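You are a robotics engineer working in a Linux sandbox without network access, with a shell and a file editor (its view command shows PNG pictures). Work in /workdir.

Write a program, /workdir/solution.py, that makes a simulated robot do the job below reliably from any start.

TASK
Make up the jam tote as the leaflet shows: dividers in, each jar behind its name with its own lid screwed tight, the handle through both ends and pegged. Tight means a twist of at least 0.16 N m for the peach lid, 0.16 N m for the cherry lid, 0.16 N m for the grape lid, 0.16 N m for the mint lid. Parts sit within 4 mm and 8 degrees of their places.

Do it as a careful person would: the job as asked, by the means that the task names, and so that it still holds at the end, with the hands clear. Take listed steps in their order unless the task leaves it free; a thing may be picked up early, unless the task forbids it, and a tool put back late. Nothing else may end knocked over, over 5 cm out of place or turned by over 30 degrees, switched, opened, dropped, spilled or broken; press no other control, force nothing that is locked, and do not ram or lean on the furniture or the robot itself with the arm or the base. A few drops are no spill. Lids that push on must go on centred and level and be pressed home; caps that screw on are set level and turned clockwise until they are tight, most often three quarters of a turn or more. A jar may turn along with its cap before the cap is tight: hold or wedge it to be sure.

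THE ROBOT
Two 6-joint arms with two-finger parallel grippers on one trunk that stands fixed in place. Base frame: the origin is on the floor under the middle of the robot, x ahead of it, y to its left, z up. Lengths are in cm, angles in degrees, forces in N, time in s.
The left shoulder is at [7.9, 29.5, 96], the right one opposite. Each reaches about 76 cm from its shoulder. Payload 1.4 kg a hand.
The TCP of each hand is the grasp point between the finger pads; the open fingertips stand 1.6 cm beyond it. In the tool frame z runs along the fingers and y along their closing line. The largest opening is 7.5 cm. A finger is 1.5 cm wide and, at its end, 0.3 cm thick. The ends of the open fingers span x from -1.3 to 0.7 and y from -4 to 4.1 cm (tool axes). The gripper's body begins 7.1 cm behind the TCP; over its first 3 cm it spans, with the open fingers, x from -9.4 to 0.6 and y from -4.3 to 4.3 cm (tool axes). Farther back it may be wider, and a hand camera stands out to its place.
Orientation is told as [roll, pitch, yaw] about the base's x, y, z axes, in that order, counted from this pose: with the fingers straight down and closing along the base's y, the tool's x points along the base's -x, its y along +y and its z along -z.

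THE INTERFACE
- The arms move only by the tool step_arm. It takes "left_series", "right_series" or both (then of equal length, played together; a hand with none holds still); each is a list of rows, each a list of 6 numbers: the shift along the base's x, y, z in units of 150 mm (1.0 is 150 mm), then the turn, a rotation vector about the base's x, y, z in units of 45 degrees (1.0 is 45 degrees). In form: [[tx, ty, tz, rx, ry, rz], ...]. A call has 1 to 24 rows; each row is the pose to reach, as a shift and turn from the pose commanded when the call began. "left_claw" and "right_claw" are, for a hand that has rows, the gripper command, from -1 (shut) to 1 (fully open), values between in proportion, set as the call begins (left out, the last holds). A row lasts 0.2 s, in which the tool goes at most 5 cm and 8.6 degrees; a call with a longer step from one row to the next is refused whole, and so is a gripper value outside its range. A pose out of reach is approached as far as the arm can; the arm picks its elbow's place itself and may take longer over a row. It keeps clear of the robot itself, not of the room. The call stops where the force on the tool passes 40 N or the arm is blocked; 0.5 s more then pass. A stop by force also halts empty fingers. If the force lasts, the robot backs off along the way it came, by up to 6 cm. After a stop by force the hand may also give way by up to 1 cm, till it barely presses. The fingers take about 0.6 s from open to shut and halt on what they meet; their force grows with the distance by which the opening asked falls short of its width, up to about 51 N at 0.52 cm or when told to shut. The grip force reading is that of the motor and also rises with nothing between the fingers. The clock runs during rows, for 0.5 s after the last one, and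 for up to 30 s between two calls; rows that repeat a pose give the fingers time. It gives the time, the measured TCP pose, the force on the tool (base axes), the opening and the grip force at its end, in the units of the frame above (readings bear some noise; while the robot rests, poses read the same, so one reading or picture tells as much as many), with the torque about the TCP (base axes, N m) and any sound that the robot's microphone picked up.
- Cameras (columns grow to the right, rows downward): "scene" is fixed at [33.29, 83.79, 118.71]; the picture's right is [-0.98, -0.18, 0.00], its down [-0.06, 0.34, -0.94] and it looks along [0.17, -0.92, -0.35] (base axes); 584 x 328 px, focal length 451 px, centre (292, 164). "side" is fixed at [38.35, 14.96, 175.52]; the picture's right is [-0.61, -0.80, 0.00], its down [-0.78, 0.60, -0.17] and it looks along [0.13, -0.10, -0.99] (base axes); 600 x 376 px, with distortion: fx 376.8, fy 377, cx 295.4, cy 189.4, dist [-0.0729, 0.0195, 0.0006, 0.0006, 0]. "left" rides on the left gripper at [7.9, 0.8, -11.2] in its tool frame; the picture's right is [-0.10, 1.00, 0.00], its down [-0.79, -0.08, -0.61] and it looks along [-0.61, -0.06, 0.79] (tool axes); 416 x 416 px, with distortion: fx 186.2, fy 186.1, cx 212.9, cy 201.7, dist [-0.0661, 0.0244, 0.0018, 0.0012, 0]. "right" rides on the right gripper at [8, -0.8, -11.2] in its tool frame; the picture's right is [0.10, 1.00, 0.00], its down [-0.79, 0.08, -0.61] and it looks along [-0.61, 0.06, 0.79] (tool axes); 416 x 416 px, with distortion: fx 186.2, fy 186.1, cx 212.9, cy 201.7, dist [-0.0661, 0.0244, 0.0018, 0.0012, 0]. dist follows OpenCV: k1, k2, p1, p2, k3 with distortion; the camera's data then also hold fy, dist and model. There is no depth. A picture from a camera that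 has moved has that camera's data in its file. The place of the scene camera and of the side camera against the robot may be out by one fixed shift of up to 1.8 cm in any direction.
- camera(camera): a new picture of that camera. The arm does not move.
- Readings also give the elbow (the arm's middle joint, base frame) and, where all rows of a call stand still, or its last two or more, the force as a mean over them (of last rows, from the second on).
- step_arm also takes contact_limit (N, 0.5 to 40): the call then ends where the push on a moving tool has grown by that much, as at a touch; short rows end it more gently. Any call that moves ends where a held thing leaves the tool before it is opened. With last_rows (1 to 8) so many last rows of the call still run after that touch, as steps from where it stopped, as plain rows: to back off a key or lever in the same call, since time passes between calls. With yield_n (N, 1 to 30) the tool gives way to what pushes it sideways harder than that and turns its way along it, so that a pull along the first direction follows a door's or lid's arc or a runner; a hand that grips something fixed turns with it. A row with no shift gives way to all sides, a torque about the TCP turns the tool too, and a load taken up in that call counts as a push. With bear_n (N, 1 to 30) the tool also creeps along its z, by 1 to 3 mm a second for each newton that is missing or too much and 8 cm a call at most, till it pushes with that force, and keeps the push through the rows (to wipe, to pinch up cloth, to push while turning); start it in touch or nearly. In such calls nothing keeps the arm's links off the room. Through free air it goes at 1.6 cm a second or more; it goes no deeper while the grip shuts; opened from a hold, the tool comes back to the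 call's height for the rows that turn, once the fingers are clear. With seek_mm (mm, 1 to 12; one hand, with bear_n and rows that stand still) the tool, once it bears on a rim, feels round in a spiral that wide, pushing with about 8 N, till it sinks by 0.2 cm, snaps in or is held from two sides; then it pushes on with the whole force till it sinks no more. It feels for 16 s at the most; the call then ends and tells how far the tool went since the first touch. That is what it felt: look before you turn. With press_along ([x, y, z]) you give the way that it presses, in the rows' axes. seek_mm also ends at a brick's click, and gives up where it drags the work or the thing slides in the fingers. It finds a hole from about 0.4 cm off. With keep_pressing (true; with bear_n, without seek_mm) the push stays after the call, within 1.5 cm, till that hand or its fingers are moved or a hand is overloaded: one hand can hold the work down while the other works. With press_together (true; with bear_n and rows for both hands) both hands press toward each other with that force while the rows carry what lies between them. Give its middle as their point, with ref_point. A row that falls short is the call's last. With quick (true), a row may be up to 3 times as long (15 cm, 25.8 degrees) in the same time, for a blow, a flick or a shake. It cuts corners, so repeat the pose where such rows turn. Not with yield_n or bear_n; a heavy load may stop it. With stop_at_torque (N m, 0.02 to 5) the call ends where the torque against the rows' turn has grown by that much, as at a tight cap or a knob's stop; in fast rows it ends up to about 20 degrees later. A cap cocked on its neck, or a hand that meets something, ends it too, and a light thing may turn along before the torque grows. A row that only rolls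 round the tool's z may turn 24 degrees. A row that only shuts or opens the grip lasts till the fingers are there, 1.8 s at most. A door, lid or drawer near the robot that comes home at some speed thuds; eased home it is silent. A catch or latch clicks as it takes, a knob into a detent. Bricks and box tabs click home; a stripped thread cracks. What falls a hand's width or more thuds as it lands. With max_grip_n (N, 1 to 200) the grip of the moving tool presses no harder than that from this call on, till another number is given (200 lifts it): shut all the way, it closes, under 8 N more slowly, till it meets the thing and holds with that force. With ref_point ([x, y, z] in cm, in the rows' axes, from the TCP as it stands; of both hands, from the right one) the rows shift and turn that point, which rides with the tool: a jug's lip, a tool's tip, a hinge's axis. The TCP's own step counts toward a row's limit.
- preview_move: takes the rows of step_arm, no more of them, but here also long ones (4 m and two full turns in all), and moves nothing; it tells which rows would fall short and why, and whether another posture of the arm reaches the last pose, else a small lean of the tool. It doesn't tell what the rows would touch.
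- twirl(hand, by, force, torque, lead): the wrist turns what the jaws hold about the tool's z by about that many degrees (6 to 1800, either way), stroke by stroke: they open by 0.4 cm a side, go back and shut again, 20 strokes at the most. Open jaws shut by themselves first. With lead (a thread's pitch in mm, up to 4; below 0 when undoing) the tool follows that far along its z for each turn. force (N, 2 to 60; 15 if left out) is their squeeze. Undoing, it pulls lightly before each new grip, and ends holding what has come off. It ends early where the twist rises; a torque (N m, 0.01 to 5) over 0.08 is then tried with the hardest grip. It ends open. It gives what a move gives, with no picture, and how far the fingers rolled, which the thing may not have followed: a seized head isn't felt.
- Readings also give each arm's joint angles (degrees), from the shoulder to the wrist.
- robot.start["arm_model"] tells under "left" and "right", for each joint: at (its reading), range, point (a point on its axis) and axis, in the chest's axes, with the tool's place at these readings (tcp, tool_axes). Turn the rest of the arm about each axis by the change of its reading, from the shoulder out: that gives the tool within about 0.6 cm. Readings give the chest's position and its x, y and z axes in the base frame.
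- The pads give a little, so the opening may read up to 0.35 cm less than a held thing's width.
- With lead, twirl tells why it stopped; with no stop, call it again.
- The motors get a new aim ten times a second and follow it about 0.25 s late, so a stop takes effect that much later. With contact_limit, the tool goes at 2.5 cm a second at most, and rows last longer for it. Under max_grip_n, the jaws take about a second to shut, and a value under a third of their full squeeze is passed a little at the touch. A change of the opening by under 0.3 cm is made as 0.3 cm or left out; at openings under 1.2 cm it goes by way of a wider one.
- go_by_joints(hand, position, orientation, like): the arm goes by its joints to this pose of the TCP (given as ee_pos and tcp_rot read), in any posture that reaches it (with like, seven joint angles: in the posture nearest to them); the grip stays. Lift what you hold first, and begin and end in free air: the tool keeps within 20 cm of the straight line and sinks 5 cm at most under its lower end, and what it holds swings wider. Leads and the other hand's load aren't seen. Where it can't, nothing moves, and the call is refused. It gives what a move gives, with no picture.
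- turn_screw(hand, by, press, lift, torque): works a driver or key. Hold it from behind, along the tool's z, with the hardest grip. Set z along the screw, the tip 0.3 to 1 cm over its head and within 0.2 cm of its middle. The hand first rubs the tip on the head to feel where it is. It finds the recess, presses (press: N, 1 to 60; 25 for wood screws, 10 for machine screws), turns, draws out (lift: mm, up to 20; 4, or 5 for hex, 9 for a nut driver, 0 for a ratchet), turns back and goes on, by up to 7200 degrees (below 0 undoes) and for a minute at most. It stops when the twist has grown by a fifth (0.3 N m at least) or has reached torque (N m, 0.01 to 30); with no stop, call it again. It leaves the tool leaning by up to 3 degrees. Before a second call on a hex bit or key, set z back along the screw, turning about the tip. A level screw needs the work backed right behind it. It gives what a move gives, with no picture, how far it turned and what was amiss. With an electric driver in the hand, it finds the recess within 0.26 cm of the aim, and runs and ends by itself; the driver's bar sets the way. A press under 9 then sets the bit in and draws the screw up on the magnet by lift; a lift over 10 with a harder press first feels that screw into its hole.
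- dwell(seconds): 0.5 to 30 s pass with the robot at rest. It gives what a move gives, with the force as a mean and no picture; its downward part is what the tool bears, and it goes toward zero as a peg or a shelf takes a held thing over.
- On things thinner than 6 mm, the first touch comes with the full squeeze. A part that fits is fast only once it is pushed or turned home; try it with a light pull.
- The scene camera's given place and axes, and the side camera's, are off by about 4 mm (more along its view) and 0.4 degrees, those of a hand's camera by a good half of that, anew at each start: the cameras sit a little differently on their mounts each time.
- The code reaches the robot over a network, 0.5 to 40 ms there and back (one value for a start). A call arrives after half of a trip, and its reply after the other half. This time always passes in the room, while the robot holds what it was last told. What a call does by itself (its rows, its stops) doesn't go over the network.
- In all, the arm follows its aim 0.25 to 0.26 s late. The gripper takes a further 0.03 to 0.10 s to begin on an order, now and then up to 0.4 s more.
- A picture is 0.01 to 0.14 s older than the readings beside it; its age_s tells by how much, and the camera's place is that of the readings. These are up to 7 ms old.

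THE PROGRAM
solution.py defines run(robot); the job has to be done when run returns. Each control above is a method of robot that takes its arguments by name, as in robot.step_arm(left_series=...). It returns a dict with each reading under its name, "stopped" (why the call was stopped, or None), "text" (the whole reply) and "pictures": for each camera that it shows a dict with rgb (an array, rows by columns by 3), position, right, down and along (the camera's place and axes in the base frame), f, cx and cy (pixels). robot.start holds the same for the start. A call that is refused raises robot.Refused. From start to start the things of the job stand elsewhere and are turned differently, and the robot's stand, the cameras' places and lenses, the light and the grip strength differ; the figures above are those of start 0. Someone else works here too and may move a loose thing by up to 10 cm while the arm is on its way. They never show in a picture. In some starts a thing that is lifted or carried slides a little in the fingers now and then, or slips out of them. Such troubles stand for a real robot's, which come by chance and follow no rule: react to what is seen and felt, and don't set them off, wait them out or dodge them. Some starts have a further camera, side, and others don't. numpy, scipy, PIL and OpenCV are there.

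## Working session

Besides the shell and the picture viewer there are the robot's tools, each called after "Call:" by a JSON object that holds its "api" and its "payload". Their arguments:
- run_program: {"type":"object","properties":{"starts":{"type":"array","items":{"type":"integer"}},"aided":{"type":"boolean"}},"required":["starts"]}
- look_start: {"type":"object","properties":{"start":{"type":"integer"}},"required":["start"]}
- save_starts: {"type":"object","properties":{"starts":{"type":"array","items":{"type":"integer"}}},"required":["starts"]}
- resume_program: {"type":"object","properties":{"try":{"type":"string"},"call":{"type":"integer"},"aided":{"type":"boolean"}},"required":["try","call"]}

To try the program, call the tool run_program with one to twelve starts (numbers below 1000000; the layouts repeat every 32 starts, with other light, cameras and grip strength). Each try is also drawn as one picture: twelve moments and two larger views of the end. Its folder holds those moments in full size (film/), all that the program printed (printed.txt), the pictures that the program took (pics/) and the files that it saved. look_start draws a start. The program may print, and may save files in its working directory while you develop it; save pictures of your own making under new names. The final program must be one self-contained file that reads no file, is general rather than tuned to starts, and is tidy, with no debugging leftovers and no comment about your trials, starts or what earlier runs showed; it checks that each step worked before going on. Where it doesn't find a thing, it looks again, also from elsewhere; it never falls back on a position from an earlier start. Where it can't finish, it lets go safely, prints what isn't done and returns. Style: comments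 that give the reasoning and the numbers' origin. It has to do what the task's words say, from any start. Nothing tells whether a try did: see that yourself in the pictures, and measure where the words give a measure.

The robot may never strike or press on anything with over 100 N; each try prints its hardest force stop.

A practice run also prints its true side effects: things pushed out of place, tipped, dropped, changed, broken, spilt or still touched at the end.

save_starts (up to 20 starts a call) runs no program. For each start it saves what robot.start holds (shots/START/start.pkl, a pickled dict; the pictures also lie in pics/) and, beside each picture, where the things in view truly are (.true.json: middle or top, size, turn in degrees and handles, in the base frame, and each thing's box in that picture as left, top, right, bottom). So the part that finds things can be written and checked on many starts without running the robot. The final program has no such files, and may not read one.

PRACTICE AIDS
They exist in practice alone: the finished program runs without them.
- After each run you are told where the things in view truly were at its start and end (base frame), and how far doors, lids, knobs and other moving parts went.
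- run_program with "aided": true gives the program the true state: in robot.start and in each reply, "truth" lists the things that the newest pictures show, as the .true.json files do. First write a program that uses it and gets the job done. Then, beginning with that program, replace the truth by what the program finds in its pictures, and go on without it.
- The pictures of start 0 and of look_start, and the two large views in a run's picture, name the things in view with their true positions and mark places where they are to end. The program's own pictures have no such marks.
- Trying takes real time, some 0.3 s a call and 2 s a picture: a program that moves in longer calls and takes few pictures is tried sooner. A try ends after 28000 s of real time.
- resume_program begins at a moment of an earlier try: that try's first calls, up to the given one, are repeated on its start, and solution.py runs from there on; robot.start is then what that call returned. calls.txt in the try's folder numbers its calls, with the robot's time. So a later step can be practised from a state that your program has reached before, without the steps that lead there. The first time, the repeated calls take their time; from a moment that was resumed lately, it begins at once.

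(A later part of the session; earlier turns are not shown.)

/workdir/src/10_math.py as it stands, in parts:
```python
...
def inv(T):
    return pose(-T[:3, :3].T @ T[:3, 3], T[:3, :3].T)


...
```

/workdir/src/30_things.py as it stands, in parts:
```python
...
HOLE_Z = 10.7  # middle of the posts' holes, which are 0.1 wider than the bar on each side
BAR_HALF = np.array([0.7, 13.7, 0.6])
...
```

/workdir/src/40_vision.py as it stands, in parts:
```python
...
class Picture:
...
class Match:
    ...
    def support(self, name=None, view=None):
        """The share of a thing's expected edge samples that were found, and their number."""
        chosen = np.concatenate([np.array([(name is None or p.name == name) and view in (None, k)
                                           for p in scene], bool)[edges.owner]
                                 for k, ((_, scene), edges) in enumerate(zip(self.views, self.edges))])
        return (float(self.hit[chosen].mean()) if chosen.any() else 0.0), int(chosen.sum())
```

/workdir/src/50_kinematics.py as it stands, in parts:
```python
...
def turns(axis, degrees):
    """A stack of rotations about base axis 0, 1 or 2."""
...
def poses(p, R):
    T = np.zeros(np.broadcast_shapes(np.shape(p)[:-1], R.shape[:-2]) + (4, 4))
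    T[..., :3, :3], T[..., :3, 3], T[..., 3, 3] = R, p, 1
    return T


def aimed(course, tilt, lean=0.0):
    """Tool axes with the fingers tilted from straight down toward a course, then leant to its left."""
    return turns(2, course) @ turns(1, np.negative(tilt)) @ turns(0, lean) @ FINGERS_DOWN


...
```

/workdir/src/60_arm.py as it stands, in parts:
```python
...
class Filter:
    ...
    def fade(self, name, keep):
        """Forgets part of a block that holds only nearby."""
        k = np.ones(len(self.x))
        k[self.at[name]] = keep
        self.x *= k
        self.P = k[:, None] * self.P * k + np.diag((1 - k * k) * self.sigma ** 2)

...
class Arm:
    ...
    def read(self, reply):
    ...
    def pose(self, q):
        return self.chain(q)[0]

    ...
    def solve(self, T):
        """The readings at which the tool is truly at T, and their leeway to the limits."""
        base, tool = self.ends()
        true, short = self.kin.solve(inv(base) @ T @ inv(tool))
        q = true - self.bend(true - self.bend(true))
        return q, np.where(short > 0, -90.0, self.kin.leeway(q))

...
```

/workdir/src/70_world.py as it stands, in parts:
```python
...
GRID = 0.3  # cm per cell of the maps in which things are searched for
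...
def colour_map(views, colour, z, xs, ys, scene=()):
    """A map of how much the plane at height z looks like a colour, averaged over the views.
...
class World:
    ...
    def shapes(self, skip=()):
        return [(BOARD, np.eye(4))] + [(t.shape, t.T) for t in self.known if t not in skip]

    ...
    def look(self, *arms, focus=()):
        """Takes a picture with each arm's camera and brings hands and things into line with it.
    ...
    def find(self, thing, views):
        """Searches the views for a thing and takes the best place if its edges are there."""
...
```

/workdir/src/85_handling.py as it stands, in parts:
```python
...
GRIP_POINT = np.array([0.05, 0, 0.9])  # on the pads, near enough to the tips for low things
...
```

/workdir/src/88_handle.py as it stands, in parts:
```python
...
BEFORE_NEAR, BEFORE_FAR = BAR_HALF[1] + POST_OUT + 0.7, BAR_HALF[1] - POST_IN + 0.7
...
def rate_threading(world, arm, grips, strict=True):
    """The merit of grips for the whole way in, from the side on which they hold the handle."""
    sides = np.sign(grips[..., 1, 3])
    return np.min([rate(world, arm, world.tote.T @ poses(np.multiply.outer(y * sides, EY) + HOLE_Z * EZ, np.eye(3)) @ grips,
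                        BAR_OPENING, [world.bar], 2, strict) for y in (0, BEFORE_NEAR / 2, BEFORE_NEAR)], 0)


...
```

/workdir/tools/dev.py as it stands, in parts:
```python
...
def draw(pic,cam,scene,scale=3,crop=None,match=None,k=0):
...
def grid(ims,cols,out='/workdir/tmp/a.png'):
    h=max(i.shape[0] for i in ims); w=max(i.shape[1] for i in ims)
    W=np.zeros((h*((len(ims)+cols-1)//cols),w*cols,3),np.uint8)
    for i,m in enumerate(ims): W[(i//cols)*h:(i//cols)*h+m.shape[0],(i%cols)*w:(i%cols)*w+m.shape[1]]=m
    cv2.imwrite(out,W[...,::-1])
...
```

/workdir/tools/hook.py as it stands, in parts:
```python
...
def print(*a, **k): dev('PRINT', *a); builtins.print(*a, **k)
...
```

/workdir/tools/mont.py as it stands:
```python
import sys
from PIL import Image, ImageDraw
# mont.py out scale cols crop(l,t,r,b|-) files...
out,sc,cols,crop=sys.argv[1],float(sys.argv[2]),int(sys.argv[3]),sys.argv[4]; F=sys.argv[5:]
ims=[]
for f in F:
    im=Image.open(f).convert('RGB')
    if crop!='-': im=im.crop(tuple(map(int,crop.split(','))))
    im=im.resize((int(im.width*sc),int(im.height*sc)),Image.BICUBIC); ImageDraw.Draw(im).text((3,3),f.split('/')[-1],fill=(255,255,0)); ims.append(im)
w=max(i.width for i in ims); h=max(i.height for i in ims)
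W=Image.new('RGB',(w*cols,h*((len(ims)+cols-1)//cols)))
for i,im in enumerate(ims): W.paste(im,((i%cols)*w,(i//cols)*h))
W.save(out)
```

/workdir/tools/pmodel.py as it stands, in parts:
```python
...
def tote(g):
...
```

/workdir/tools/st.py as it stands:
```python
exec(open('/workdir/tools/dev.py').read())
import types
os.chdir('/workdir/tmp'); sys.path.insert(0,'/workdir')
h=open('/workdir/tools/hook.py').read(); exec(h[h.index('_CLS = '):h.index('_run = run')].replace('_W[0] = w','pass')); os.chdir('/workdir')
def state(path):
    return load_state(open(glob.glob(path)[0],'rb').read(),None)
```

View /workdir/tmp/m.png

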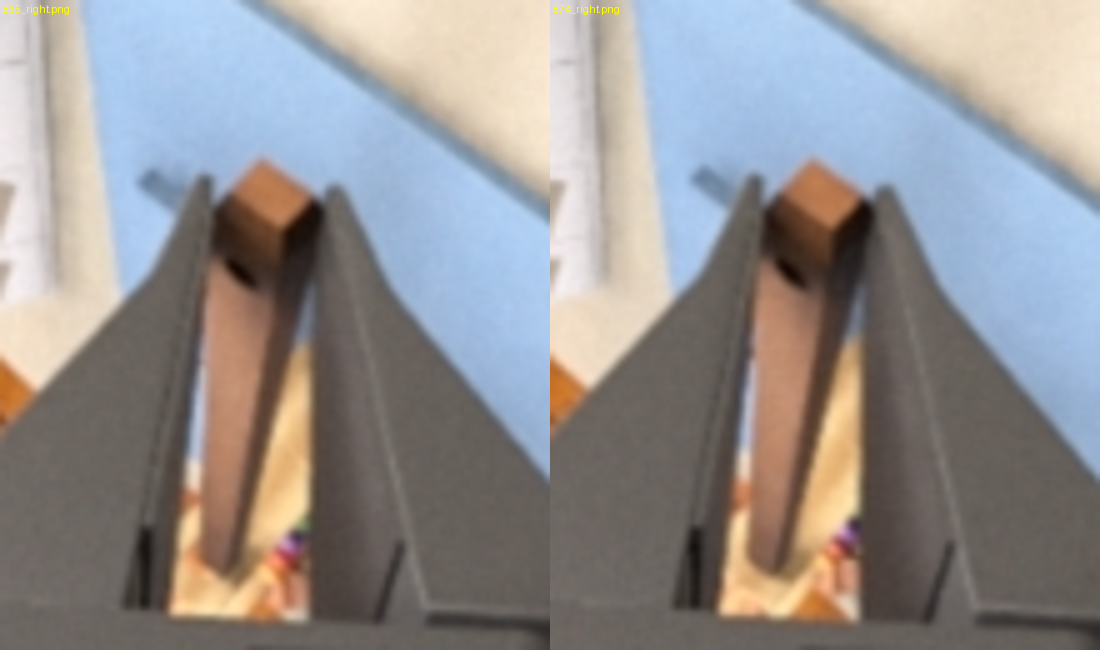

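```bash
cd /workdir && python3 tools/mont.py tmp/m.png 2.5 2 320,300,540,560 runs/033_start0/look0858.jpg runs/033_start0/look0864.jpg; ls runs/033_start0/pics | awk -F_ '$1>=885 && $1<=925' | grep png | tr '\n' ' '
```

```text
885_left.png 889_right.png 890_left.png 892_right.png 893_left.png 899_right.png 900_left.png 904_right.png 905_left.png 907_right.png 908_left.png 915_right.png 916_left.png 919_right.png 920_left.png 925_right.png 
```

View /workdir/tmp/m.png

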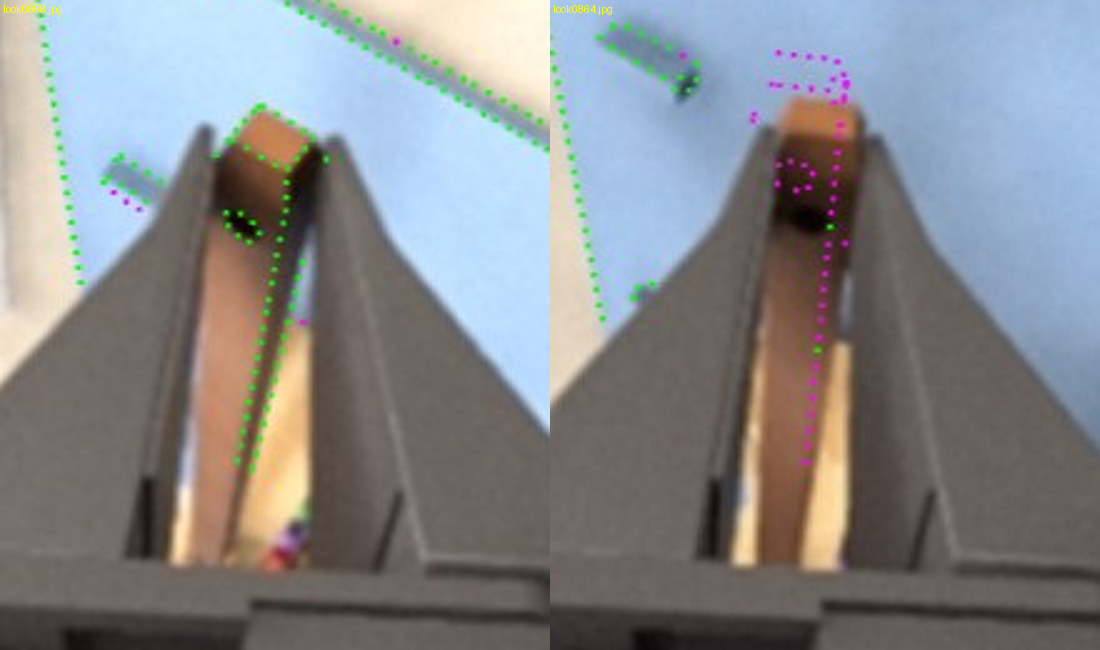

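```bash
cd /workdir && ls runs/033_start0/film runs/033_start0/*.png; ls runs/033_start0/pics | awk -F_ '$1>=905 && $1<=960' | grep png | tr '\n' ' '; python3 tools/mont.py tmp/m.png 1 3 0,0,416,300 runs/033_start0/pics/{908,916,920}_left.png $(ls runs/033_start0/pics/9[2-5]*_left.png | tail -3)
```

```text
runs/033_start0/film.png

runs/033_start0/film:
00_0s.png
01_53s.png
02_108s.png
03_160s.png
04_263s.png
05_411s.png
06_632s.png
07_830s.png
08_1024s.png
09_1204s.png
10_1486s.png
11_1830s.png
905_left.png 907_right.png 908_left.png 915_right.png 916_left.png 919_right.png 920_left.png 925_right.png 926_left.png 929_left.png 931_left.png 933_left.png 935_left.png 937_left.png 939_left.png 942_left.png 944_left.png 947_left.png 950_left.png 954_left.png 956_left.png 958_left.png 960_left.png 
```

View /workdir/tmp/m.png

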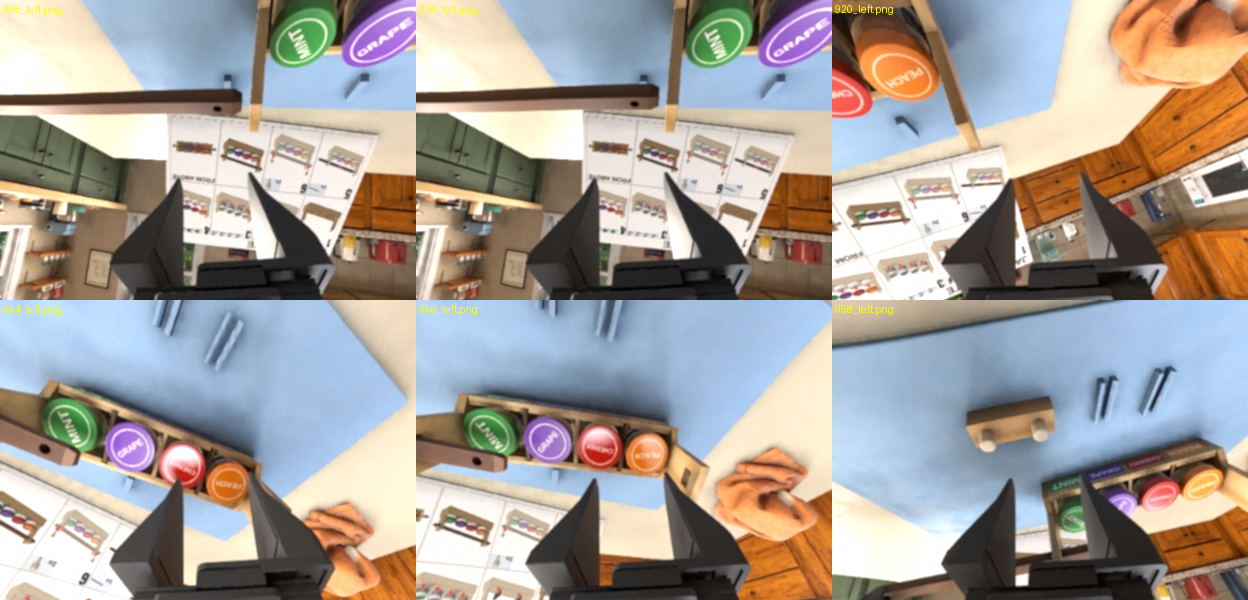

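```bash
cd /workdir && for f in runs/033_start0 runs/03[12]_start*; do r=$(grep -E "look True.*handle" $f/dev.txt | sed -E 's/^\[([0-9]+)\].*handle [0-9.]+\/[0-9]+ \[(.*)\].*/\1 \2/' | awk '{s+=$6; printf "%s:%.1f ", $1, s}'); [ -n "$r" ] && echo "$f $r" | cut -c1-420; grep -E "travel.*right at.*course (8|9)[0-9]" $f/dev.txt | head -1 | cut -c1-140 | grep -E "at \[ *(9|1[0-9])\."; done
```

```text
runs/033_start0 728:0.0 730:0.1 743:0.7 754:0.6 759:-0.3 770:-0.3 780:-0.2 785:-1.6 794:-1.3 800:-1.4 805:-3.0 814:-3.0 824:-3.5 829:-5.1 832:-5.2 838:-4.9 843:-7.4 846:-7.8 854:-8.2 858:-8.4 864:-35.1 977:-31.0 
runs/032_start0 15:0.0 17:0.1 27:1.1 30:1.1 36:1.2 40:0.9 43:0.3 46:-0.4 49:-0.4 52:-0.4 56:-0.5 60:-0.2 72:-0.2 
[14] travel calls 1 0.0s right at [  9.49 -17.2    4.58] course 90 tilt 51 q [ 14. -37.  70.   6. -27. -75.] err [-0.04  0.05 -0.28]
runs/032_start11 20:0.1 22:0.1 31:-0.2 42:-0.4 46:-0.6 49:-1.0 52:-1.5 55:-1.6 58:-2.1 62:-2.4 66:-2.6 84:-2.3 89:-2.4 
runs/032_start14 15:0.0 17:0.1 
[14] travel calls 1 0.0s right at [  9.52 -17.2    4.58] course 90 tilt 51 q [  9. -34.  66.  15. -29. -82.] err [-0.01  0.05 -0.03]
runs/032_start4 16:0.1 18:0.2 26:0.7 37:0.5 42:0.4 50:0.4 55:0.4 59:0.3 62:-0.3 65:-0.9 68:-1.1 71:-1.6 74:-2.0 78:-1.8 91:-1.6 96:-2.1 116:-1.7 121:-1.8 
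runs/032_start5 16:0.0 18:0.0 27:-0.8 30:-0.8 34:-0.7 37:-0.8 40:-0.8 43:-1.1 46:-1.1 50:-1.4 54:-1.8 
runs/032_start8 16:0.1 18:0.2 29:-0.4 36:-0.5 40:-0.5 43:-0.8 46:-1.1 49:-1.2 52:-1.3 56:-1.6 60:-1.9 76:-1.3 81:-1.1 85:-1.3 105:-1.6 110:-1.5 122:-1.3 
runs/032_start9 16:0.1 18:0.1 26:-2.9 33:-3.2 43:-3.4 47:-3.7 50:-4.1 53:-4.9 56:-4.9 59:-5.1 63:-5.4 67:-5.7 
```

```bash
cd /workdir && cat > tmp/t_face.py <<'E'
exec(open('/workdir/tools/st.py').read())
np.set_printoptions(suppress=True,precision=1,linewidth=220)
import sys
for run in sys.argv[1:]:
  w=state(run)
  print(run,'base y',w.left.base[:3,3], 'len', w.left.kin.lengths, w.left.kin.tip)
  tilts=np.arange(-60,81,10.)
  for arm,k in ((w.right,-1),(w.left,1)):
    for lean in (0,-90):
      for c in (90,-90):
        R=turns(1,lean)@aimed(np.full(len(tilts),float(c)),tilts)
        g=poses((0,k*(BAR_HALF[1]-1),0)-R@GRIP_POINT,R)
        out=[]
        for y in (0,BEFORE_NEAR/2,BEFORE_NEAR):
            T=w.tote.T@pose((0,k*y,HOLE_Z))@g
            out.append(arm.solve(T)[1])
        m=rate_threading(w,arm,g)
        if np.isfinite(m).any() or np.min(out,0).max()>0: print(arm.side,'lean',lean,'c',c,'\n  leeway',np.min(out,0),'\n  merit ',m)
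print(tilts)
E
OMP_NUM_THREADS=1 python3 tmp/t_face.py 'runs/033_start0/state_0724*' 'runs/032_start5/state_*end*' 'runs/032_start2/state_*end*' 'runs/032_start7/state_*end*'
```

```text
runs/033_start0/state_0724* base y [-56.   -7.6 -74.8] len [ 2.  26.4 25.2  7.4] [ 4.4  0.  16.6]
right lean 0 c 90 
  leeway [-90.  -90.  -90.  -90.  -90.  -90.  -90.  -90.  -90.    0.5   0.3 -12.7 -90.  -90.  -90. ] 
  merit  [-inf -inf -inf -inf -inf -inf -inf -inf -inf -inf -inf -inf -inf -inf -inf]
right lean 0 c -90 
  leeway [-90.  -90.  -16.3  -2.5   4.4   0.5 -90.  -90.  -90.  -90.  -90.  -90.  -90.  -90.  -90. ] 
  merit  [-inf -inf -inf -inf -inf -inf -inf -inf -inf -inf -inf -inf -inf -inf -inf]
right lean -90 c -90 
  leeway [  1.6   0.3  -5.5 -10.8 -15.1 -18.  -19.1 -21.4 -21.5 -19.6 -15.7 -90.  -90.  -90.  -90. ] 
  merit  [-inf -inf -inf -inf -inf -inf -inf -inf -inf -inf -inf -inf -inf -inf -inf]
left lean -90 c 90 
  leeway [-90.   -1.3   1.6  -3.7  -8.  -11.1 -12.4 -14.5 -14.8 -13.1  -9.8  -7.2 -51.9 -90.  -90. ] 
  merit  [-inf -inf -inf -inf -inf -inf -inf -inf -inf -inf -inf -inf -inf -inf -inf]
left lean -90 c -90 
  leeway [-90.    7.    1.4  -3.4  -7.1 -10.  -13.  -14.3 -13.6 -11.8 -10.1  -6.7 -90.  -90.  -90. ] 
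  merit  [-inf -inf -inf -inf -inf -inf -inf -inf -inf -inf -inf -inf -inf -inf -inf]
runs/032_start5/state_*end* base y [-57.    4.  -74.8] len [ 2.  26.4 25.2  7.4] [ 4.4  0.  16.6]
right lean -90 c 90 
  leeway [-90.    3.3   1.3  -3.7  -7.8 -10.5 -12.7 -14.6 -14.6 -12.7 -10.2  -7.5 -60.1 -90.  -90. ] 
  merit  [-inf -inf -inf -inf -inf -inf -inf -inf -inf -inf -inf -inf -inf -inf -inf]
right lean -90 c -90 
  leeway [-90.    3.    0.9  -3.9  -7.8 -10.2 -13.  -14.7 -14.4 -12.2 -10.2  -7.3 -90.  -90.  -90. ] 
  merit  [-inf -inf -inf -inf -inf -inf -inf -inf -inf -inf -inf -inf -inf -inf -inf]
left lean -90 c 90 
  leeway [  1.5   6.1   1.1  -4.   -8.7 -12.2 -14.  -14.4 -15.4 -14.4 -11.7 -90.  -90.  -90.  -90. ] 
  merit  [-inf -inf -inf -inf -inf -inf -inf -inf -inf -inf -inf -inf -inf -inf -inf]
left lean -90 c -90 
  leeway [-90.  -90.    3.3  -2.4  -7.4 -11.4 -13.9 -14.6 -13.5 -13.2 -10.9  -7.   -1.7 -48.5 -90. ] 
  merit  [-inf -inf -inf -inf -inf -inf -inf -inf -inf -inf -inf -inf -inf -inf -inf]
runs/032_start2/state_*end* base y [-56.2   4.  -74.8] len [ 2.  26.4 25.2  7.4] [ 4.4 -0.  16.6]
right lean -90 c 90 
  leeway [-90.    2.4   1.3  -4.2  -8.8 -12.1 -13.8 -14.8 -15.6 -14.4 -11.6  -8.  -39.1 -90.  -90. ] 
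  merit  [-inf -inf -inf -inf -inf -inf -inf -inf -inf -inf -inf -inf -inf -inf -inf]
right lean -90 c -90 
  leeway [-90.    4.7  -0.4  -4.7  -8.  -11.8 -14.4 -15.3 -14.1 -13.4 -11.4  -7.7 -90.  -90.  -90. ] 
  merit  [-inf -inf -inf -inf -inf -inf -inf -inf -inf -inf -inf -inf -inf -inf -inf]
left lean -90 c 90 
  leeway [ -0.8   7.9   2.8  -1.5  -5.8  -9.5 -11.8 -12.3 -12.  -11.5  -9.1  -5.3 -90.  -90.  -90. ] 
  merit  [-inf -inf -inf -inf -inf -inf -inf -inf -inf -inf -inf -inf -inf -inf -inf]
left lean -90 c -90 
  leeway [-90.   -0.8   4.3  -1.2  -5.9  -9.4 -11.5 -11.6 -12.2 -11.4  -8.8  -4.8  -0.8 -90.  -90. ] 
  merit  [-inf -inf -inf -inf -inf -inf -inf -inf -inf -inf -inf -inf -inf -inf -inf]
runs/032_start7/state_*end* base y [-55.2   5.9 -74.8] len [ 2.  26.4 25.2  7.4] [ 4.4  0.  16.6]
right lean -90 c 90 
  leeway [-90.    3.5   5.5   0.4  -3.6  -6.2  -8.4 -10.2 -10.1  -8.2  -5.7  -3.  -90.  -90.  -90. ] 
  merit  [-inf -inf -inf -inf -inf -inf -inf -inf -inf -inf -inf -inf -inf -inf -inf]
right lean -90 c -90 
  leeway [-90.    4.2   5.4   0.5  -3.3  -5.7  -8.5 -10.   -9.7  -7.4  -5.6  -2.6 -90.  -90.  -90. ] 
  merit  [-inf -inf  1.4 -inf -inf -inf -inf -inf -inf -inf -inf -inf -inf -inf -inf]
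left lean -90 c 90 
  leeway [ -0.5   3.2  -1.7  -7.  -11.7 -15.1 -16.8 -17.4 -18.2 -17.  -14.  -90.  -90.  -90.  -90. ] 
  merit  [-inf -inf -inf -inf -inf -inf -inf -inf -inf -inf -inf -inf -inf -inf -inf]
left lean -90 c -90 
  leeway [-90.  -90.    0.4  -5.4 -10.6 -14.7 -17.4 -18.1 -16.9 -16.6 -14.5 -10.7  -5.8 -46.9 -90. ] 
  merit  [-inf -inf -inf -inf -inf -inf -inf -inf -inf -inf -inf -inf -inf -inf -inf]
[-60. -50. -40. -30. -20. -10.   0.  10.  20.  30.  40.  50.  60.  70.  80.]
```

```bash
cd /workdir && grep -nE "STOPPED|TEXT|PRINT" runs/033_start9/dev.txt | cut -c1-260 | head; n=$(grep -E "STOPPED" runs/033_start9/dev.txt | head -1 | sed -E 's/^\[([0-9]+)\].*/\1/'); awk -F'[][]' -v n=$n '$2>=n-3 && $2<=n+22' runs/033_start9/moves.txt | sed -E 's/asked.*miss \[(.*)\] j/miss \1 j/' | cut -c1-200
```

```text
6:[12] PRINT Trouble (put the left divider in): the divider is out of reach
54:[84] STOPPED stopped in row 11 (left hand): the held thing left the tool; the commanded pose is now the measured one
55:[84] TEXT ['heard: thud']
59:[87] PRINT Trouble (put the peach jar behind its name): the move with the peach jar went wrong: it slipped out
85:[121] PRINT Trouble (put the peach jar behind its name): cannot find the peach jar
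112:[151] PRINT Trouble (put the peach jar behind its name): cannot find the peach jar
137:[179] PRINT Trouble (put the peach jar behind its name): cannot find the peach jar
162:[206] PRINT Trouble (put the peach jar behind its name): cannot find the peach jar
188:[235] PRINT Trouble (put the peach jar behind its name): cannot find the peach jar
191:[238] PRINT Not done: put the peach jar behind its name; put the mint jar behind its name; put the grape jar behind its name; put the cherry jar behind its name; set the peach lid on; screw the peach lid tight; set the mint lid on; screw the mint lid tight
[82] l q [ -7.6 -48.2  96.4 -18.3  15.5   6.8] miss  0.02  0.77  0.04  0.15  0.06 -0.01 j - xyz miss [-0.26  0.04 -0.77] F [-0.1 -0.2 -2.2]
[83] l q [ -9.6 -52.4  95.4 -11.2  13.7   5.7] miss -0.04  0.82  0.46  0.87 -0.16 -0.05 j - xyz miss [-0.67  0.12 -1.3 ] F [-0.1  0.6 -3.6]
[85] r q [ -2.  -95.   91.6  82.4  -1.8 -11.5] miss  0.46 -0.4   4.13 -2.7   0.9  -0.83 j - xyz miss [-0.45 -0.09 -1.68] F [ 1.   0.6 -1.1]
[90] r q [ -1.1 -91.2  87.4  84.2  -2.1 -11.6] miss  0.79  0.06  4.01 -2.59 -0.32 -0.22 j - xyz miss [-0.38  0.47 -1.81] F [-2.4 -0.1 -2. ]
[91] l q [-32.6 -38.1  45.7  48.1 -10.  -34.2] miss  0.06  0.08 -0.21  0.22  0.22  0.07 j - xyz miss [-0.    0.01  0.01] F [ 2.1 -2.6  0.4]
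[93] l q [-31.2 -47.1  62.2  32.9  -3.1   1.6] miss  0.14  0.17  0.19 -0.02  0.29 -0.01 j - xyz miss [-0.06  0.1  -0.28] F [ 2.1 -1.9 -0.6]
[95] l q [  7.3 -98.4  89.9  82.3   4.5  14.7] miss  0.08 -0.27  0.11  0.06 -0.14  0.2  j - xyz miss [-0.1   0.08  0.05] F [0.1 0.  0.9]
[96] r q [ 27.4 -51.   80.6  42.3  -5.  -35.1] miss  1.17  1.34  1.98 -2.63  1.16 -0.59 j - xyz miss [-0.64  0.3  -1.71] F [-2.5 -1.8  0.8]
[98] r q [ 27.5 -51.6  80.7  43.5  -5.  -35.1] miss  0.08  1.48  1.71 -2.49  0.01  0.04 j - xyz miss [-0.37 -0.13 -1.71] F [-0.4  0.7 -0.5]
[99] r q [ -2.  -94.8  91.7  82.5  -1.3 -11.5] miss  0.49 -0.22  4.13 -2.52  1.57 -0.53 j - xyz miss [-0.53 -0.24 -1.75] F [0.9 0.1 1.2]
[100] l q [  7.  -94.4  82.1  86.4   4.4  14.4] miss  0.01  0.11  0.25 -0.17 -0.13 -0.03 j - xyz miss [-0.    0.04 -0.16] F [-1.7 -0.1 -1.5]
[101] l q [-19.6 -55.3  76.3  38.3  24.5  -3.2] miss  0.01 -0.15  0.02 -0.19 -0.11 -0.21 j - xyz miss [ 0.09 -0.01  0.13] F [-2.6  1.6  0.8]
[103] r q [ -1.2 -91.5  88.   84.1  -1.3 -11.6] miss  0.73 -0.24  4.05 -2.59 -0.07 -0.2  j - xyz miss [-0.45  0.37 -1.7 ] F [-1.4 -0.8 -1.7]
[104] r q [ 11.8 -51.9  78.1  53.3 -13.4 -47.4] miss  1.25  0.87  2.43 -3.16  1.34 -0.42 j - xyz miss [-0.42  0.45 -1.59] F [-2.6 -0.9  0.9]
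[106] l q [  7.1 -98.2  89.9  82.    4.7  14.5] miss -0.   -0.13  0.07 -0.06  0.01  0.05 j - xyz miss [-0.01 -0.    0.02] F [ 2.  -0.2  1.7]
```

```bash
cd /workdir && ls runs/033_start9 | grep -v look; cat runs/033_start9/printed.txt | tail -5 | cut -c1-400; cat > tmp/t.py <<'E'
exec(open('/workdir/tools/st.py').read())
for f in sorted(glob.glob('runs/033_start[03]/state_*'))+sorted(glob.glob('runs/032_start*/state_*handle*')):
    w=state(f); print(f[9:60],[a.lags['payload'].round(2) for a in w.arms])
E
python3 tmp/t.py | head -40; sed -n 44,64p runs/033_start9/dev.txt | cut -c1-200
```

```text
calls.txt
dev.txt
film
film.png
moves.txt
pics
printed.txt
solution.py
state_0048_put-the-left-divider-in.pkl
state_0074_put-the-right-divider-in.pkl
state_0238_end.pkl
Trouble (put the peach jar behind its name): cannot find the peach jar
Trouble (put the peach jar behind its name): cannot find the peach jar
Trouble (put the peach jar behind its name): cannot find the peach jar
Trouble (put the peach jar behind its name): cannot find the peach jar
Not done: put the peach jar behind its name; put the mint jar behind its name; put the grape jar behind its name; put the cherry jar behind its name; set the peach lid on; screw the peach lid tight; set the mint lid on; screw the mint lid tight; set the grape lid on; screw the grape lid tight; set the cherry lid on; screw the cherry lid tight; put the handle through both ends; peg the handle's lef
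start0/state_0036_put-the-left-divider-in.pkl [array([0.05]), array([0.])]
start0/state_0065_put-the-right-divider-in.pkl [array([-0.02]), array([0.])]
start0/state_0095_put-the-peach-jar-behind-its-name [array([1.23]), array([0.])]
start0/state_0130_put-the-mint-jar-behind-its-name. [array([1.18]), array([0.])]
start0/state_0156_put-the-grape-jar-behind-its-name [array([1.08]), array([0.])]
start0/state_0179_put-the-cherry-jar-behind-its-nam [array([0.92]), array([0.])]
start0/state_0208_set-the-peach-lid-on.pkl [array([0.93]), array([0.24])]
start0/state_0348_screw-the-peach-lid-tight.pkl [array([0.93]), array([0.25])]
start0/state_0375_set-the-mint-lid-on.pkl [array([0.14]), array([0.23])]
start0/state_0512_screw-the-mint-lid-tight.pkl [array([0.15]), array([0.23])]
start0/state_0539_set-the-grape-lid-on.pkl [array([0.12]), array([0.22])]
start0/state_0610_screw-the-grape-lid-tight.pkl [array([0.14]), array([0.22])]
start0/state_0646_set-the-cherry-lid-on.pkl [array([0.14]), array([0.53])]
start0/state_0724_screw-the-cherry-lid-tight.pkl [array([0.14]), array([0.52])]
start0/state_0980_end.pkl [array([0.14]), array([0.51])]
start3/state_0036_put-the-left-divider-in.pkl [array([0.17]), array([0.])]
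start3/state_0062_put-the-right-divider-in.pkl [array([0.14]), array([0.])]
start3/state_0090_put-the-peach-jar-behind-its-name [array([0.97]), array([0.])]
start3/state_0120_put-the-mint-jar-behind-its-name. [array([1.1]), array([0.])]
start3/state_0142_put-the-grape-jar-behind-its-name [array([0.95]), array([0.])]
start3/state_0164_put-the-cherry-jar-behind-its-nam [array([0.99]), array([0.])]
start3/state_0196_set-the-peach-lid-on.pkl [array([0.06]), array([0.])]
start3/state_0328_screw-the-peach-lid-tight.pkl [array([0.08]), array([0.])]
start3/state_0356_set-the-mint-lid-on.pkl [array([0.09]), array([0.])]
start3/state_0547_end.pkl [array([0.07]), array([0.])]
start0/state_0060_put-the-handle-through-both-ends. [array([0.]), array([0.4])]
start11/state_0066_put-the-handle-through-both-ends [array([0.]), array([0.46])]
start11/state_0097_peg-the-handles-left-end.pkl [array([0.]), array([0.06])]
start4/state_0078_put-the-handle-through-both-ends. [array([0.]), array([0.54])]
start4/state_0106_peg-the-handles-left-end.pkl [array([0.]), array([0.17])]
start4/state_0133_peg-the-handles-right-end.pkl [array([-0.]), array([0.14])]
start5/state_0054_put-the-handle-through-both-ends. [array([0.]), array([0.57])]
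start8/state_0060_put-the-handle-through-both-ends. [array([0.]), array([0.27])]
start8/state_0093_peg-the-handles-left-end.pkl [array([0.]), array([0.05])]
start8/state_0132_peg-the-handles-right-end.pkl [array([0.07]), array([0.05])]
start9/state_0067_put-the-handle-through-both-ends. [array([0.]), array([0.5])]
[69] set_in calls 8 1.3s 
[70] press_home calls 1 0.0s (np.True_, array([-0.06,  0.02,  0.05,  0.05,  0.11, -0.02]))
[74] look True 1.5s r 0.87/1640 [-0.   -0.03 -0.  ] l 0.80/1447 [ 0.02  0.03 -0.  ] | tote 0.85/1989 [-0.06 -0.02 -0.   -0.06 -0.05 -0.25] | divider 0.88/33 [-0.09 -0.03 -0.06  0.2  -0.22 -0.32]
[74] verify divider [-0.06  0.   -0.01] 0.31937024156131394 (0.8777346807268945, 33)
[74] STATE put-the-right-divider-in
[77] travel calls 2 0.3s left at [ 4.3  22.78  7.54] course -25 tilt 60 q [ -8. -51.  96. -16.  15.   7.] err [-0.13  0.06 -0.19]
[78] look True 0.3s l 0.68/645 [ 0.05 -0.01  0.07] | peach jar 0.69/102 [ 0.08 -0.04  0.    0.05  0.01 -0.  ]
[80] look True 0.3s l 0.60/491 [-0.02  0.01 -0.  ] | peach jar 0.60/75 [ 0.02 -0.01  0.    0.    0.   -0.  ]
[80] settle calls 0 0.0s (True, array([ 0.15, -0.04, -0.06, -0.14,  0.12, -0.2 ]))
[83] pick calls 9 1.3s left peach jar gap 3.91
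[84] STOPPED stopped in row 11 (left hand): the held thing left the tool; the commanded pose is now the measured one
[84] TEXT ['heard: thud']
[84] travel TROUBLE the move with the peach jar went wrong: stopped in row 11 (left hand): the held thing left the tool; the commanded pose is now the measured one
[85] travel calls 1 0.2s right at [-24.4 -27.2  26.2] course 10 tilt 15 q [ -2. -95.  92.  82.  -2. -12.] err [0.43 0.08 1.69]
[87] travel TROUBLE the move with the peach jar went wrong: it slipped out
[87] PRINT Trouble (put the peach jar behind its name): the move with the peach jar went wrong: it slipped out
[91] travel calls 1 0.0s left at [-0.4   3.36 11.29] course -0 tilt 34 q [-33. -38.  46.  48. -10. -34.] err [ 0.   -0.01 -0.01]
[92] look True 0.7s l 0.83/1798 [-0.1  -0.02 -0.11] | tote 0.85/1285 [-0.02 -0.05 -0.    0.13  0.07  0.19]
[92] recover calls 5 1.1s 
[93] travel calls 1 0.0s left at [-0.42  5.55 12.56] course -32 tilt 40 q [-31. -47.  62.  33.  -3.   2.] err [ 0.01 -0.12  0.22]
[94] look True 0.4s l 0.85/1569 [-0.    0.01 -0.05]
```

```bash
cd /workdir && cat tools/dev.py | head -40; ls runs/033_start9/pics | grep png | sed -n 30,50p | tr '\n' ' '; cat runs/033_start9/pics/$(ls runs/033_start9/pics | grep json | sed -n 35p) | tr -d ' \n' | cut -c1-600
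```

```text
import pickle, sys, os, json, time
import glob
for f in sorted(glob.glob('/workdir/src/*.py')): exec(compile(open(f).read(),f,'exec'))
np.set_printoptions(suppress=True,linewidth=200,precision=2)
def rpy2R(r): return Rotation.from_euler('xyz',r,degrees=True).as_matrix()@FINGERS_DOWN
def tool(o,h): return pose(o[h+'_ee_pos'],rpy2R(o[h+'_tcp_rot']))
def draw(pic,cam,scene,scale=3,crop=None,match=None,k=0):
    im=cv2.resize(pic.rgb.astype(np.uint8),None,fx=scale,fy=scale,interpolation=cv2.INTER_CUBIC)
    if match is None:
        e=Edges(pic,cam,scene,range(len(scene)),2.0,0.4); px=e.pixels; hit=np.ones(len(px))
    else:
        match.linearise(); n=np.cumsum([0]+[len(e.owner) for e in match.edges]); px=match.edges[k].pixels; hit=match.hit[n[k]:n[k+1]]
    for p,h in zip(px,hit):
        cv2.circle(im,tuple(np.round(((p+.5)*scale-.5)*4).astype(int)),3,(0,255,0) if h>.4 else (255,0,255),-1,cv2.LINE_AA,2)
    if crop: im=im[crop[1]*scale:crop[3]*scale,crop[0]*scale:crop[2]*scale]
    return im
def grid(ims,cols,out='/workdir/tmp/a.png'):
    h=max(i.shape[0] for i in ims); w=max(i.shape[1] for i in ims)
    W=np.zeros((h*((len(ims)+cols-1)//cols),w*cols,3),np.uint8)
    for i,m in enumerate(ims): W[(i//cols)*h:(i//cols)*h+m.shape[0],(i%cols)*w:(i%cols)*w+m.shape[1]]=m
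    cv2.imwrite(out,W[...,::-1])
def shots(run):
    L=pickle.load(open(f'/workdir/runs/{run}/log.pkl','rb'))
    return L[0][2],[(a['camera'],Picture(o['pictures'][a['camera']]),a['last'],a) for n,a,o in L if n=='camera']
117_left.png 119_left.png 123_right.png 129_left.png 133_right.png 136_right.png 140_left.png 146_left.png 148_left.png 152_right.png 154_right.png 158_left.png 162_right.png 167_left.png 170_right.png 174_right.png 177_left.png 181_left.png 183_left.png 186_right.png 188_left.png {"position":[59.4,-33.4,80.21],"right":[-0.9508,-0.0907,-0.2962],"down":[-0.3003,0.0354,0.9532],"along":[-0.0759,0.9952,-0.061],"f":186.2,"cx":212.9,"cy":201.7,"fy":186.1,"dist":[-0.0661,0.0244,0.0018,0.0012,0],"model":"radial","age_s":0.114}
```

```bash
cd /workdir && cat >> tools/st.py <<'E'
def load_pic(png):
    d=json.load(open(png[:-3]+'json')); d['rgb']=cv2.imread(png)[...,::-1]; return Picture(d)
def relook(w,png,**k):
    arm=getattr(w,png.split('_')[-1][:-4]); p=load_pic(png)
    arm.q=arm.kin.solve(p.told@inv(arm.mount))[0]; arm.errors.fade('local',0); arm.errors.P+=np.diag((0.1*arm.errors.sigma)**2); arm.picture=lambda:p
    return w.look(arm,**k)
E
cat > tmp/t.py <<'E'
exec(open('/workdir/tools/st.py').read())
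w=state('runs/033_start9/state_0238*')
jar=w.jars['peach']; print(jar.last[:3,3], w.tote.T[:3,3])
fs=sorted(glob.glob('runs/033_start9/pics/*.png'),key=lambda f:int(os.path.basename(f).split('_')[0]))
fs=[f for f in fs if 92<int(os.path.basename(f).split('_')[0])<125 and f.split('_')[-1][:-4] in('left','right')]
ims=[]
_fit=World.fit
def fit(self,thing,T,*a):
    r=_fit(self,thing,T,*a); print('    fit',T[:3,3],'->',r[2][:3,3],'%.2f %d'%r[:2]); return r
World.fit=fit
for f in fs[:8]:
    ok=relook(w,f); print(f,ok,w.match.support()); ims.append(draw(w.views[-1][0],w.views[-1][1],w.shapes(),1,(0,0,416,300)))
    if len(ims)<4: print(w.find(jar,w.views[-1:])); 
grid(ims,4)
E
OMP_NUM_THREADS=1 python3 tmp/t.py
```

```text
[-0.02  6.36 13.38] [-0.04 -0.26 -0.02]
runs/033_start9/pics/094_right.png True (0.8671273200693748, 1626)
    fit [0.07 7.87 0.56] -> [0.11 8.   0.57] 0.19 46
    fit [ -4.8 -15.3   0. ] -> [ -4.9  -15.58  -0.  ] 0.21 129
    fit [ 1.2 -2.4  0. ] -> [ 1.62 -2.35  0.  ] 0.27 29
    fit [ 1.5 -8.4  0. ] -> [ 1.95 -8.34  0.  ] 0.24 33
    fit [1.5 3.3 0. ] -> [ 1.72  2.71 -0.  ] 0.27 37
False
runs/033_start9/pics/095_left.png True (0.8021098288991684, 1449)
    fit [-0.02  7.88  0.57] -> [-0.32  8.    0.56] 0.22 47
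    fit [0.3 1.8 0. ] -> [ 0.17  2.57 -0.  ] 0.26 44
    fit [0.3 7.2 0. ] -> [ 0.17  7.53 -0.  ] 0.27 49
    fit [ 0.  -9.6  0. ] -> [-0.47 -9.77 -0.  ] 0.28 17
    fit [ 0.3 -3.6  0. ] -> [ 0.22 -2.93 -0.  ] 0.24 29
False
runs/033_start9/pics/100_left.png True (0.6606207717623209, 572)
    fit [-0.04  7.84  0.57] -> [-0.09  7.83  0.57] 0.31 4
    fit [ 6.  21.9  0. ] -> [ 5.05 22.42  0.  ] 0.68 95
    fit [ 8.7 19.8  0. ] -> [ 8.74 20.06 -0.  ] 0.32 67
    fit [17.7 17.4 -0.8] -> [17.64 17.25 -0.8 ] 0.17 35
    fit [ 9.  10.2  0. ] -> [ 9.05 10.23  0.  ] 0.12 51
True
runs/033_start9/pics/102_left.png True (0.59596646310283, 500)
runs/033_start9/pics/117_left.png True (0.7925807846173343, 1736)
runs/033_start9/pics/119_left.png True (0.8398802651909318, 1525)
runs/033_start9/pics/123_right.png True (0.8748817776018715, 1187)
```

View /workdir/tmp/a.png

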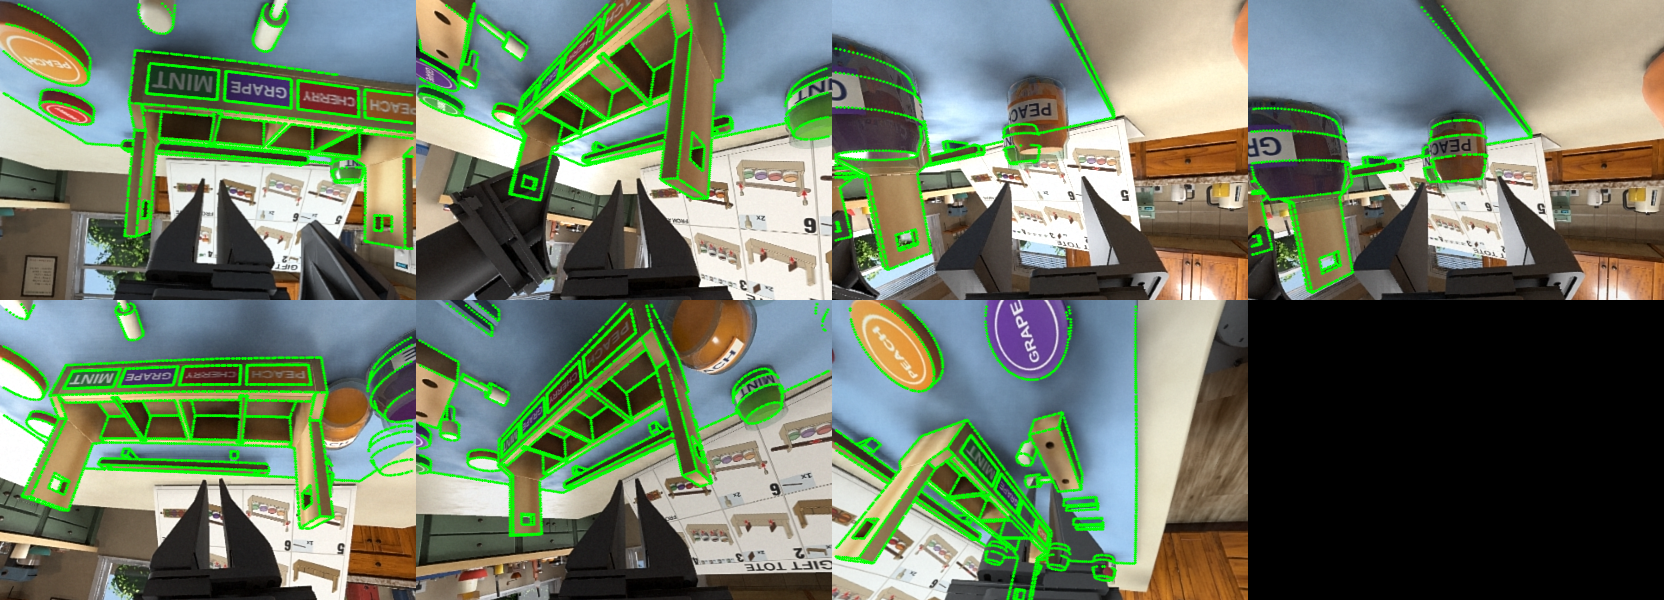

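```bash
cd /workdir && cat > tmp/t.py <<'E'
exec(open('/workdir/tools/st.py').read())
w=state('runs/033_start9/state_0238*')
jar=w.jars['peach']
_fit=World.fit
def fit(self,thing,T,*a):
    r=_fit(self,thing,T,*a); print('    fit',T[:3,3],'->',r[2][:3,3],'%.2f %d'%r[:2]); return r
World.fit=fit
ims=[]
for n in ('117_left','119_left','129_left','140_left'):
    ok=relook(w,f'runs/033_start9/pics/{n}.png'); print(n,ok,w.match.support())
    print(w.find(jar,w.views[-1:]))
    r=w.fit(jar,pose((1.5,13.3,0)),w.views[-1:],1.0,1)
    ims.append(draw(w.views[-1][0],w.views[-1][1],w.shapes()+[(jar.shape,r[2])],2,(0,0,416,220))); jar.parent=jar.local=None
    if n=='119_left':
        xs, ys = np.arange(-24, 22, GRID), np.arange(-36, 36, GRID)
        m=colour_map(w.views[-2:],jar.colour,2.4,xs,ys,w.shapes()); M=np.repeat((m*255).astype(np.uint8).T[...,None],3,2)
        ims.append(cv2.resize(M,None,fx=2.8,fy=2.8))
grid(ims[:4],2)
E
OMP_NUM_THREADS=1 python3 tmp/t.py
```

```text
117_left True (0.8282684084110772, 1800)
    fit [-0.1   7.78  0.58] -> [-0.51  7.83  0.57] 0.32 58
    fit [0.6 8.1 0. ] -> [ 0.02  8.05 -0.  ] 0.32 51
    fit [ 0.6 -8.7  0. ] -> [ 0.67 -8.99  0.  ] 0.25 25
    fit [0.6 2.4 0. ] -> [ 0.01  2.58 -0.  ] 0.40 48
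    fit [ 0.6 -3.3  0. ] -> [ 0.01 -1.73 -0.  ] 0.37 51
False
    fit [ 1.5 13.3  0. ] -> [ 0.5  13.64  0.  ] 0.30 76
119_left True (0.8461244649497951, 1557)
    fit [-0.1   7.82  0.58] -> [-0.54  7.83  0.57] 0.20 52
    fit [0.3 1.8 0. ] -> [ 0.   2.3 -0. ] 0.29 38
    fit [0.3 7.5 0. ] -> [ 0.07  7.79 -0.  ] 0.27 49
    fit [ 0.6 13.8  0. ] -> [ 0.53 13.98 -0.  ] 0.22 108
    fit [ 0.3 -9.3  0. ] -> [ 0.03 -9.17 -0.  ] 0.17 25
False
    fit [ 1.5 13.3  0. ] -> [ 0.88 13.47 -0.  ] 0.19 117
129_left True (0.8159525070293717, 1165)
    fit [-0.13  7.82  0.58] -> [-0.22  7.99  0.57] 0.32 13
    fit [0.9 1.5 0. ] -> [ 0.23  2.07 -0.  ] 0.57 16
    fit [ 1.5 13.2  0. ] -> [ 0.76 13.3  -0.  ] 0.28 51
    fit [0.6 6.9 0. ] -> [ 0.5   7.28 -0.  ] 0.35 16
    fit [ 0.6 -4.2  0. ] -> [ 0.62 -4.2   0.  ] 0.31 15
False
    fit [ 1.5 13.3  0. ] -> [ 0.78 13.33 -0.  ] 0.25 51
140_left True (0.9046014825832841, 797)
    fit [-0.12  7.8   0.57] -> [-0.46  7.77  0.57] 0.30 50
    fit [1.5 7.5 0. ] -> [ 0.74  7.4  -0.  ] 0.21 70
    fit [ 1.8 14.1  0. ] -> [ 2.15 14.34  0.  ] 0.20 115
    fit [2.4 1.8 0. ] -> [3.86 2.67 0.  ] 0.09 91
    fit [10.2  4.8  0. ] -> [10.59  5.06  0.  ] 0.17 66
False
    fit [ 1.5 13.3  0. ] -> [ 0.57 13.76 -0.  ] 0.42 101
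```

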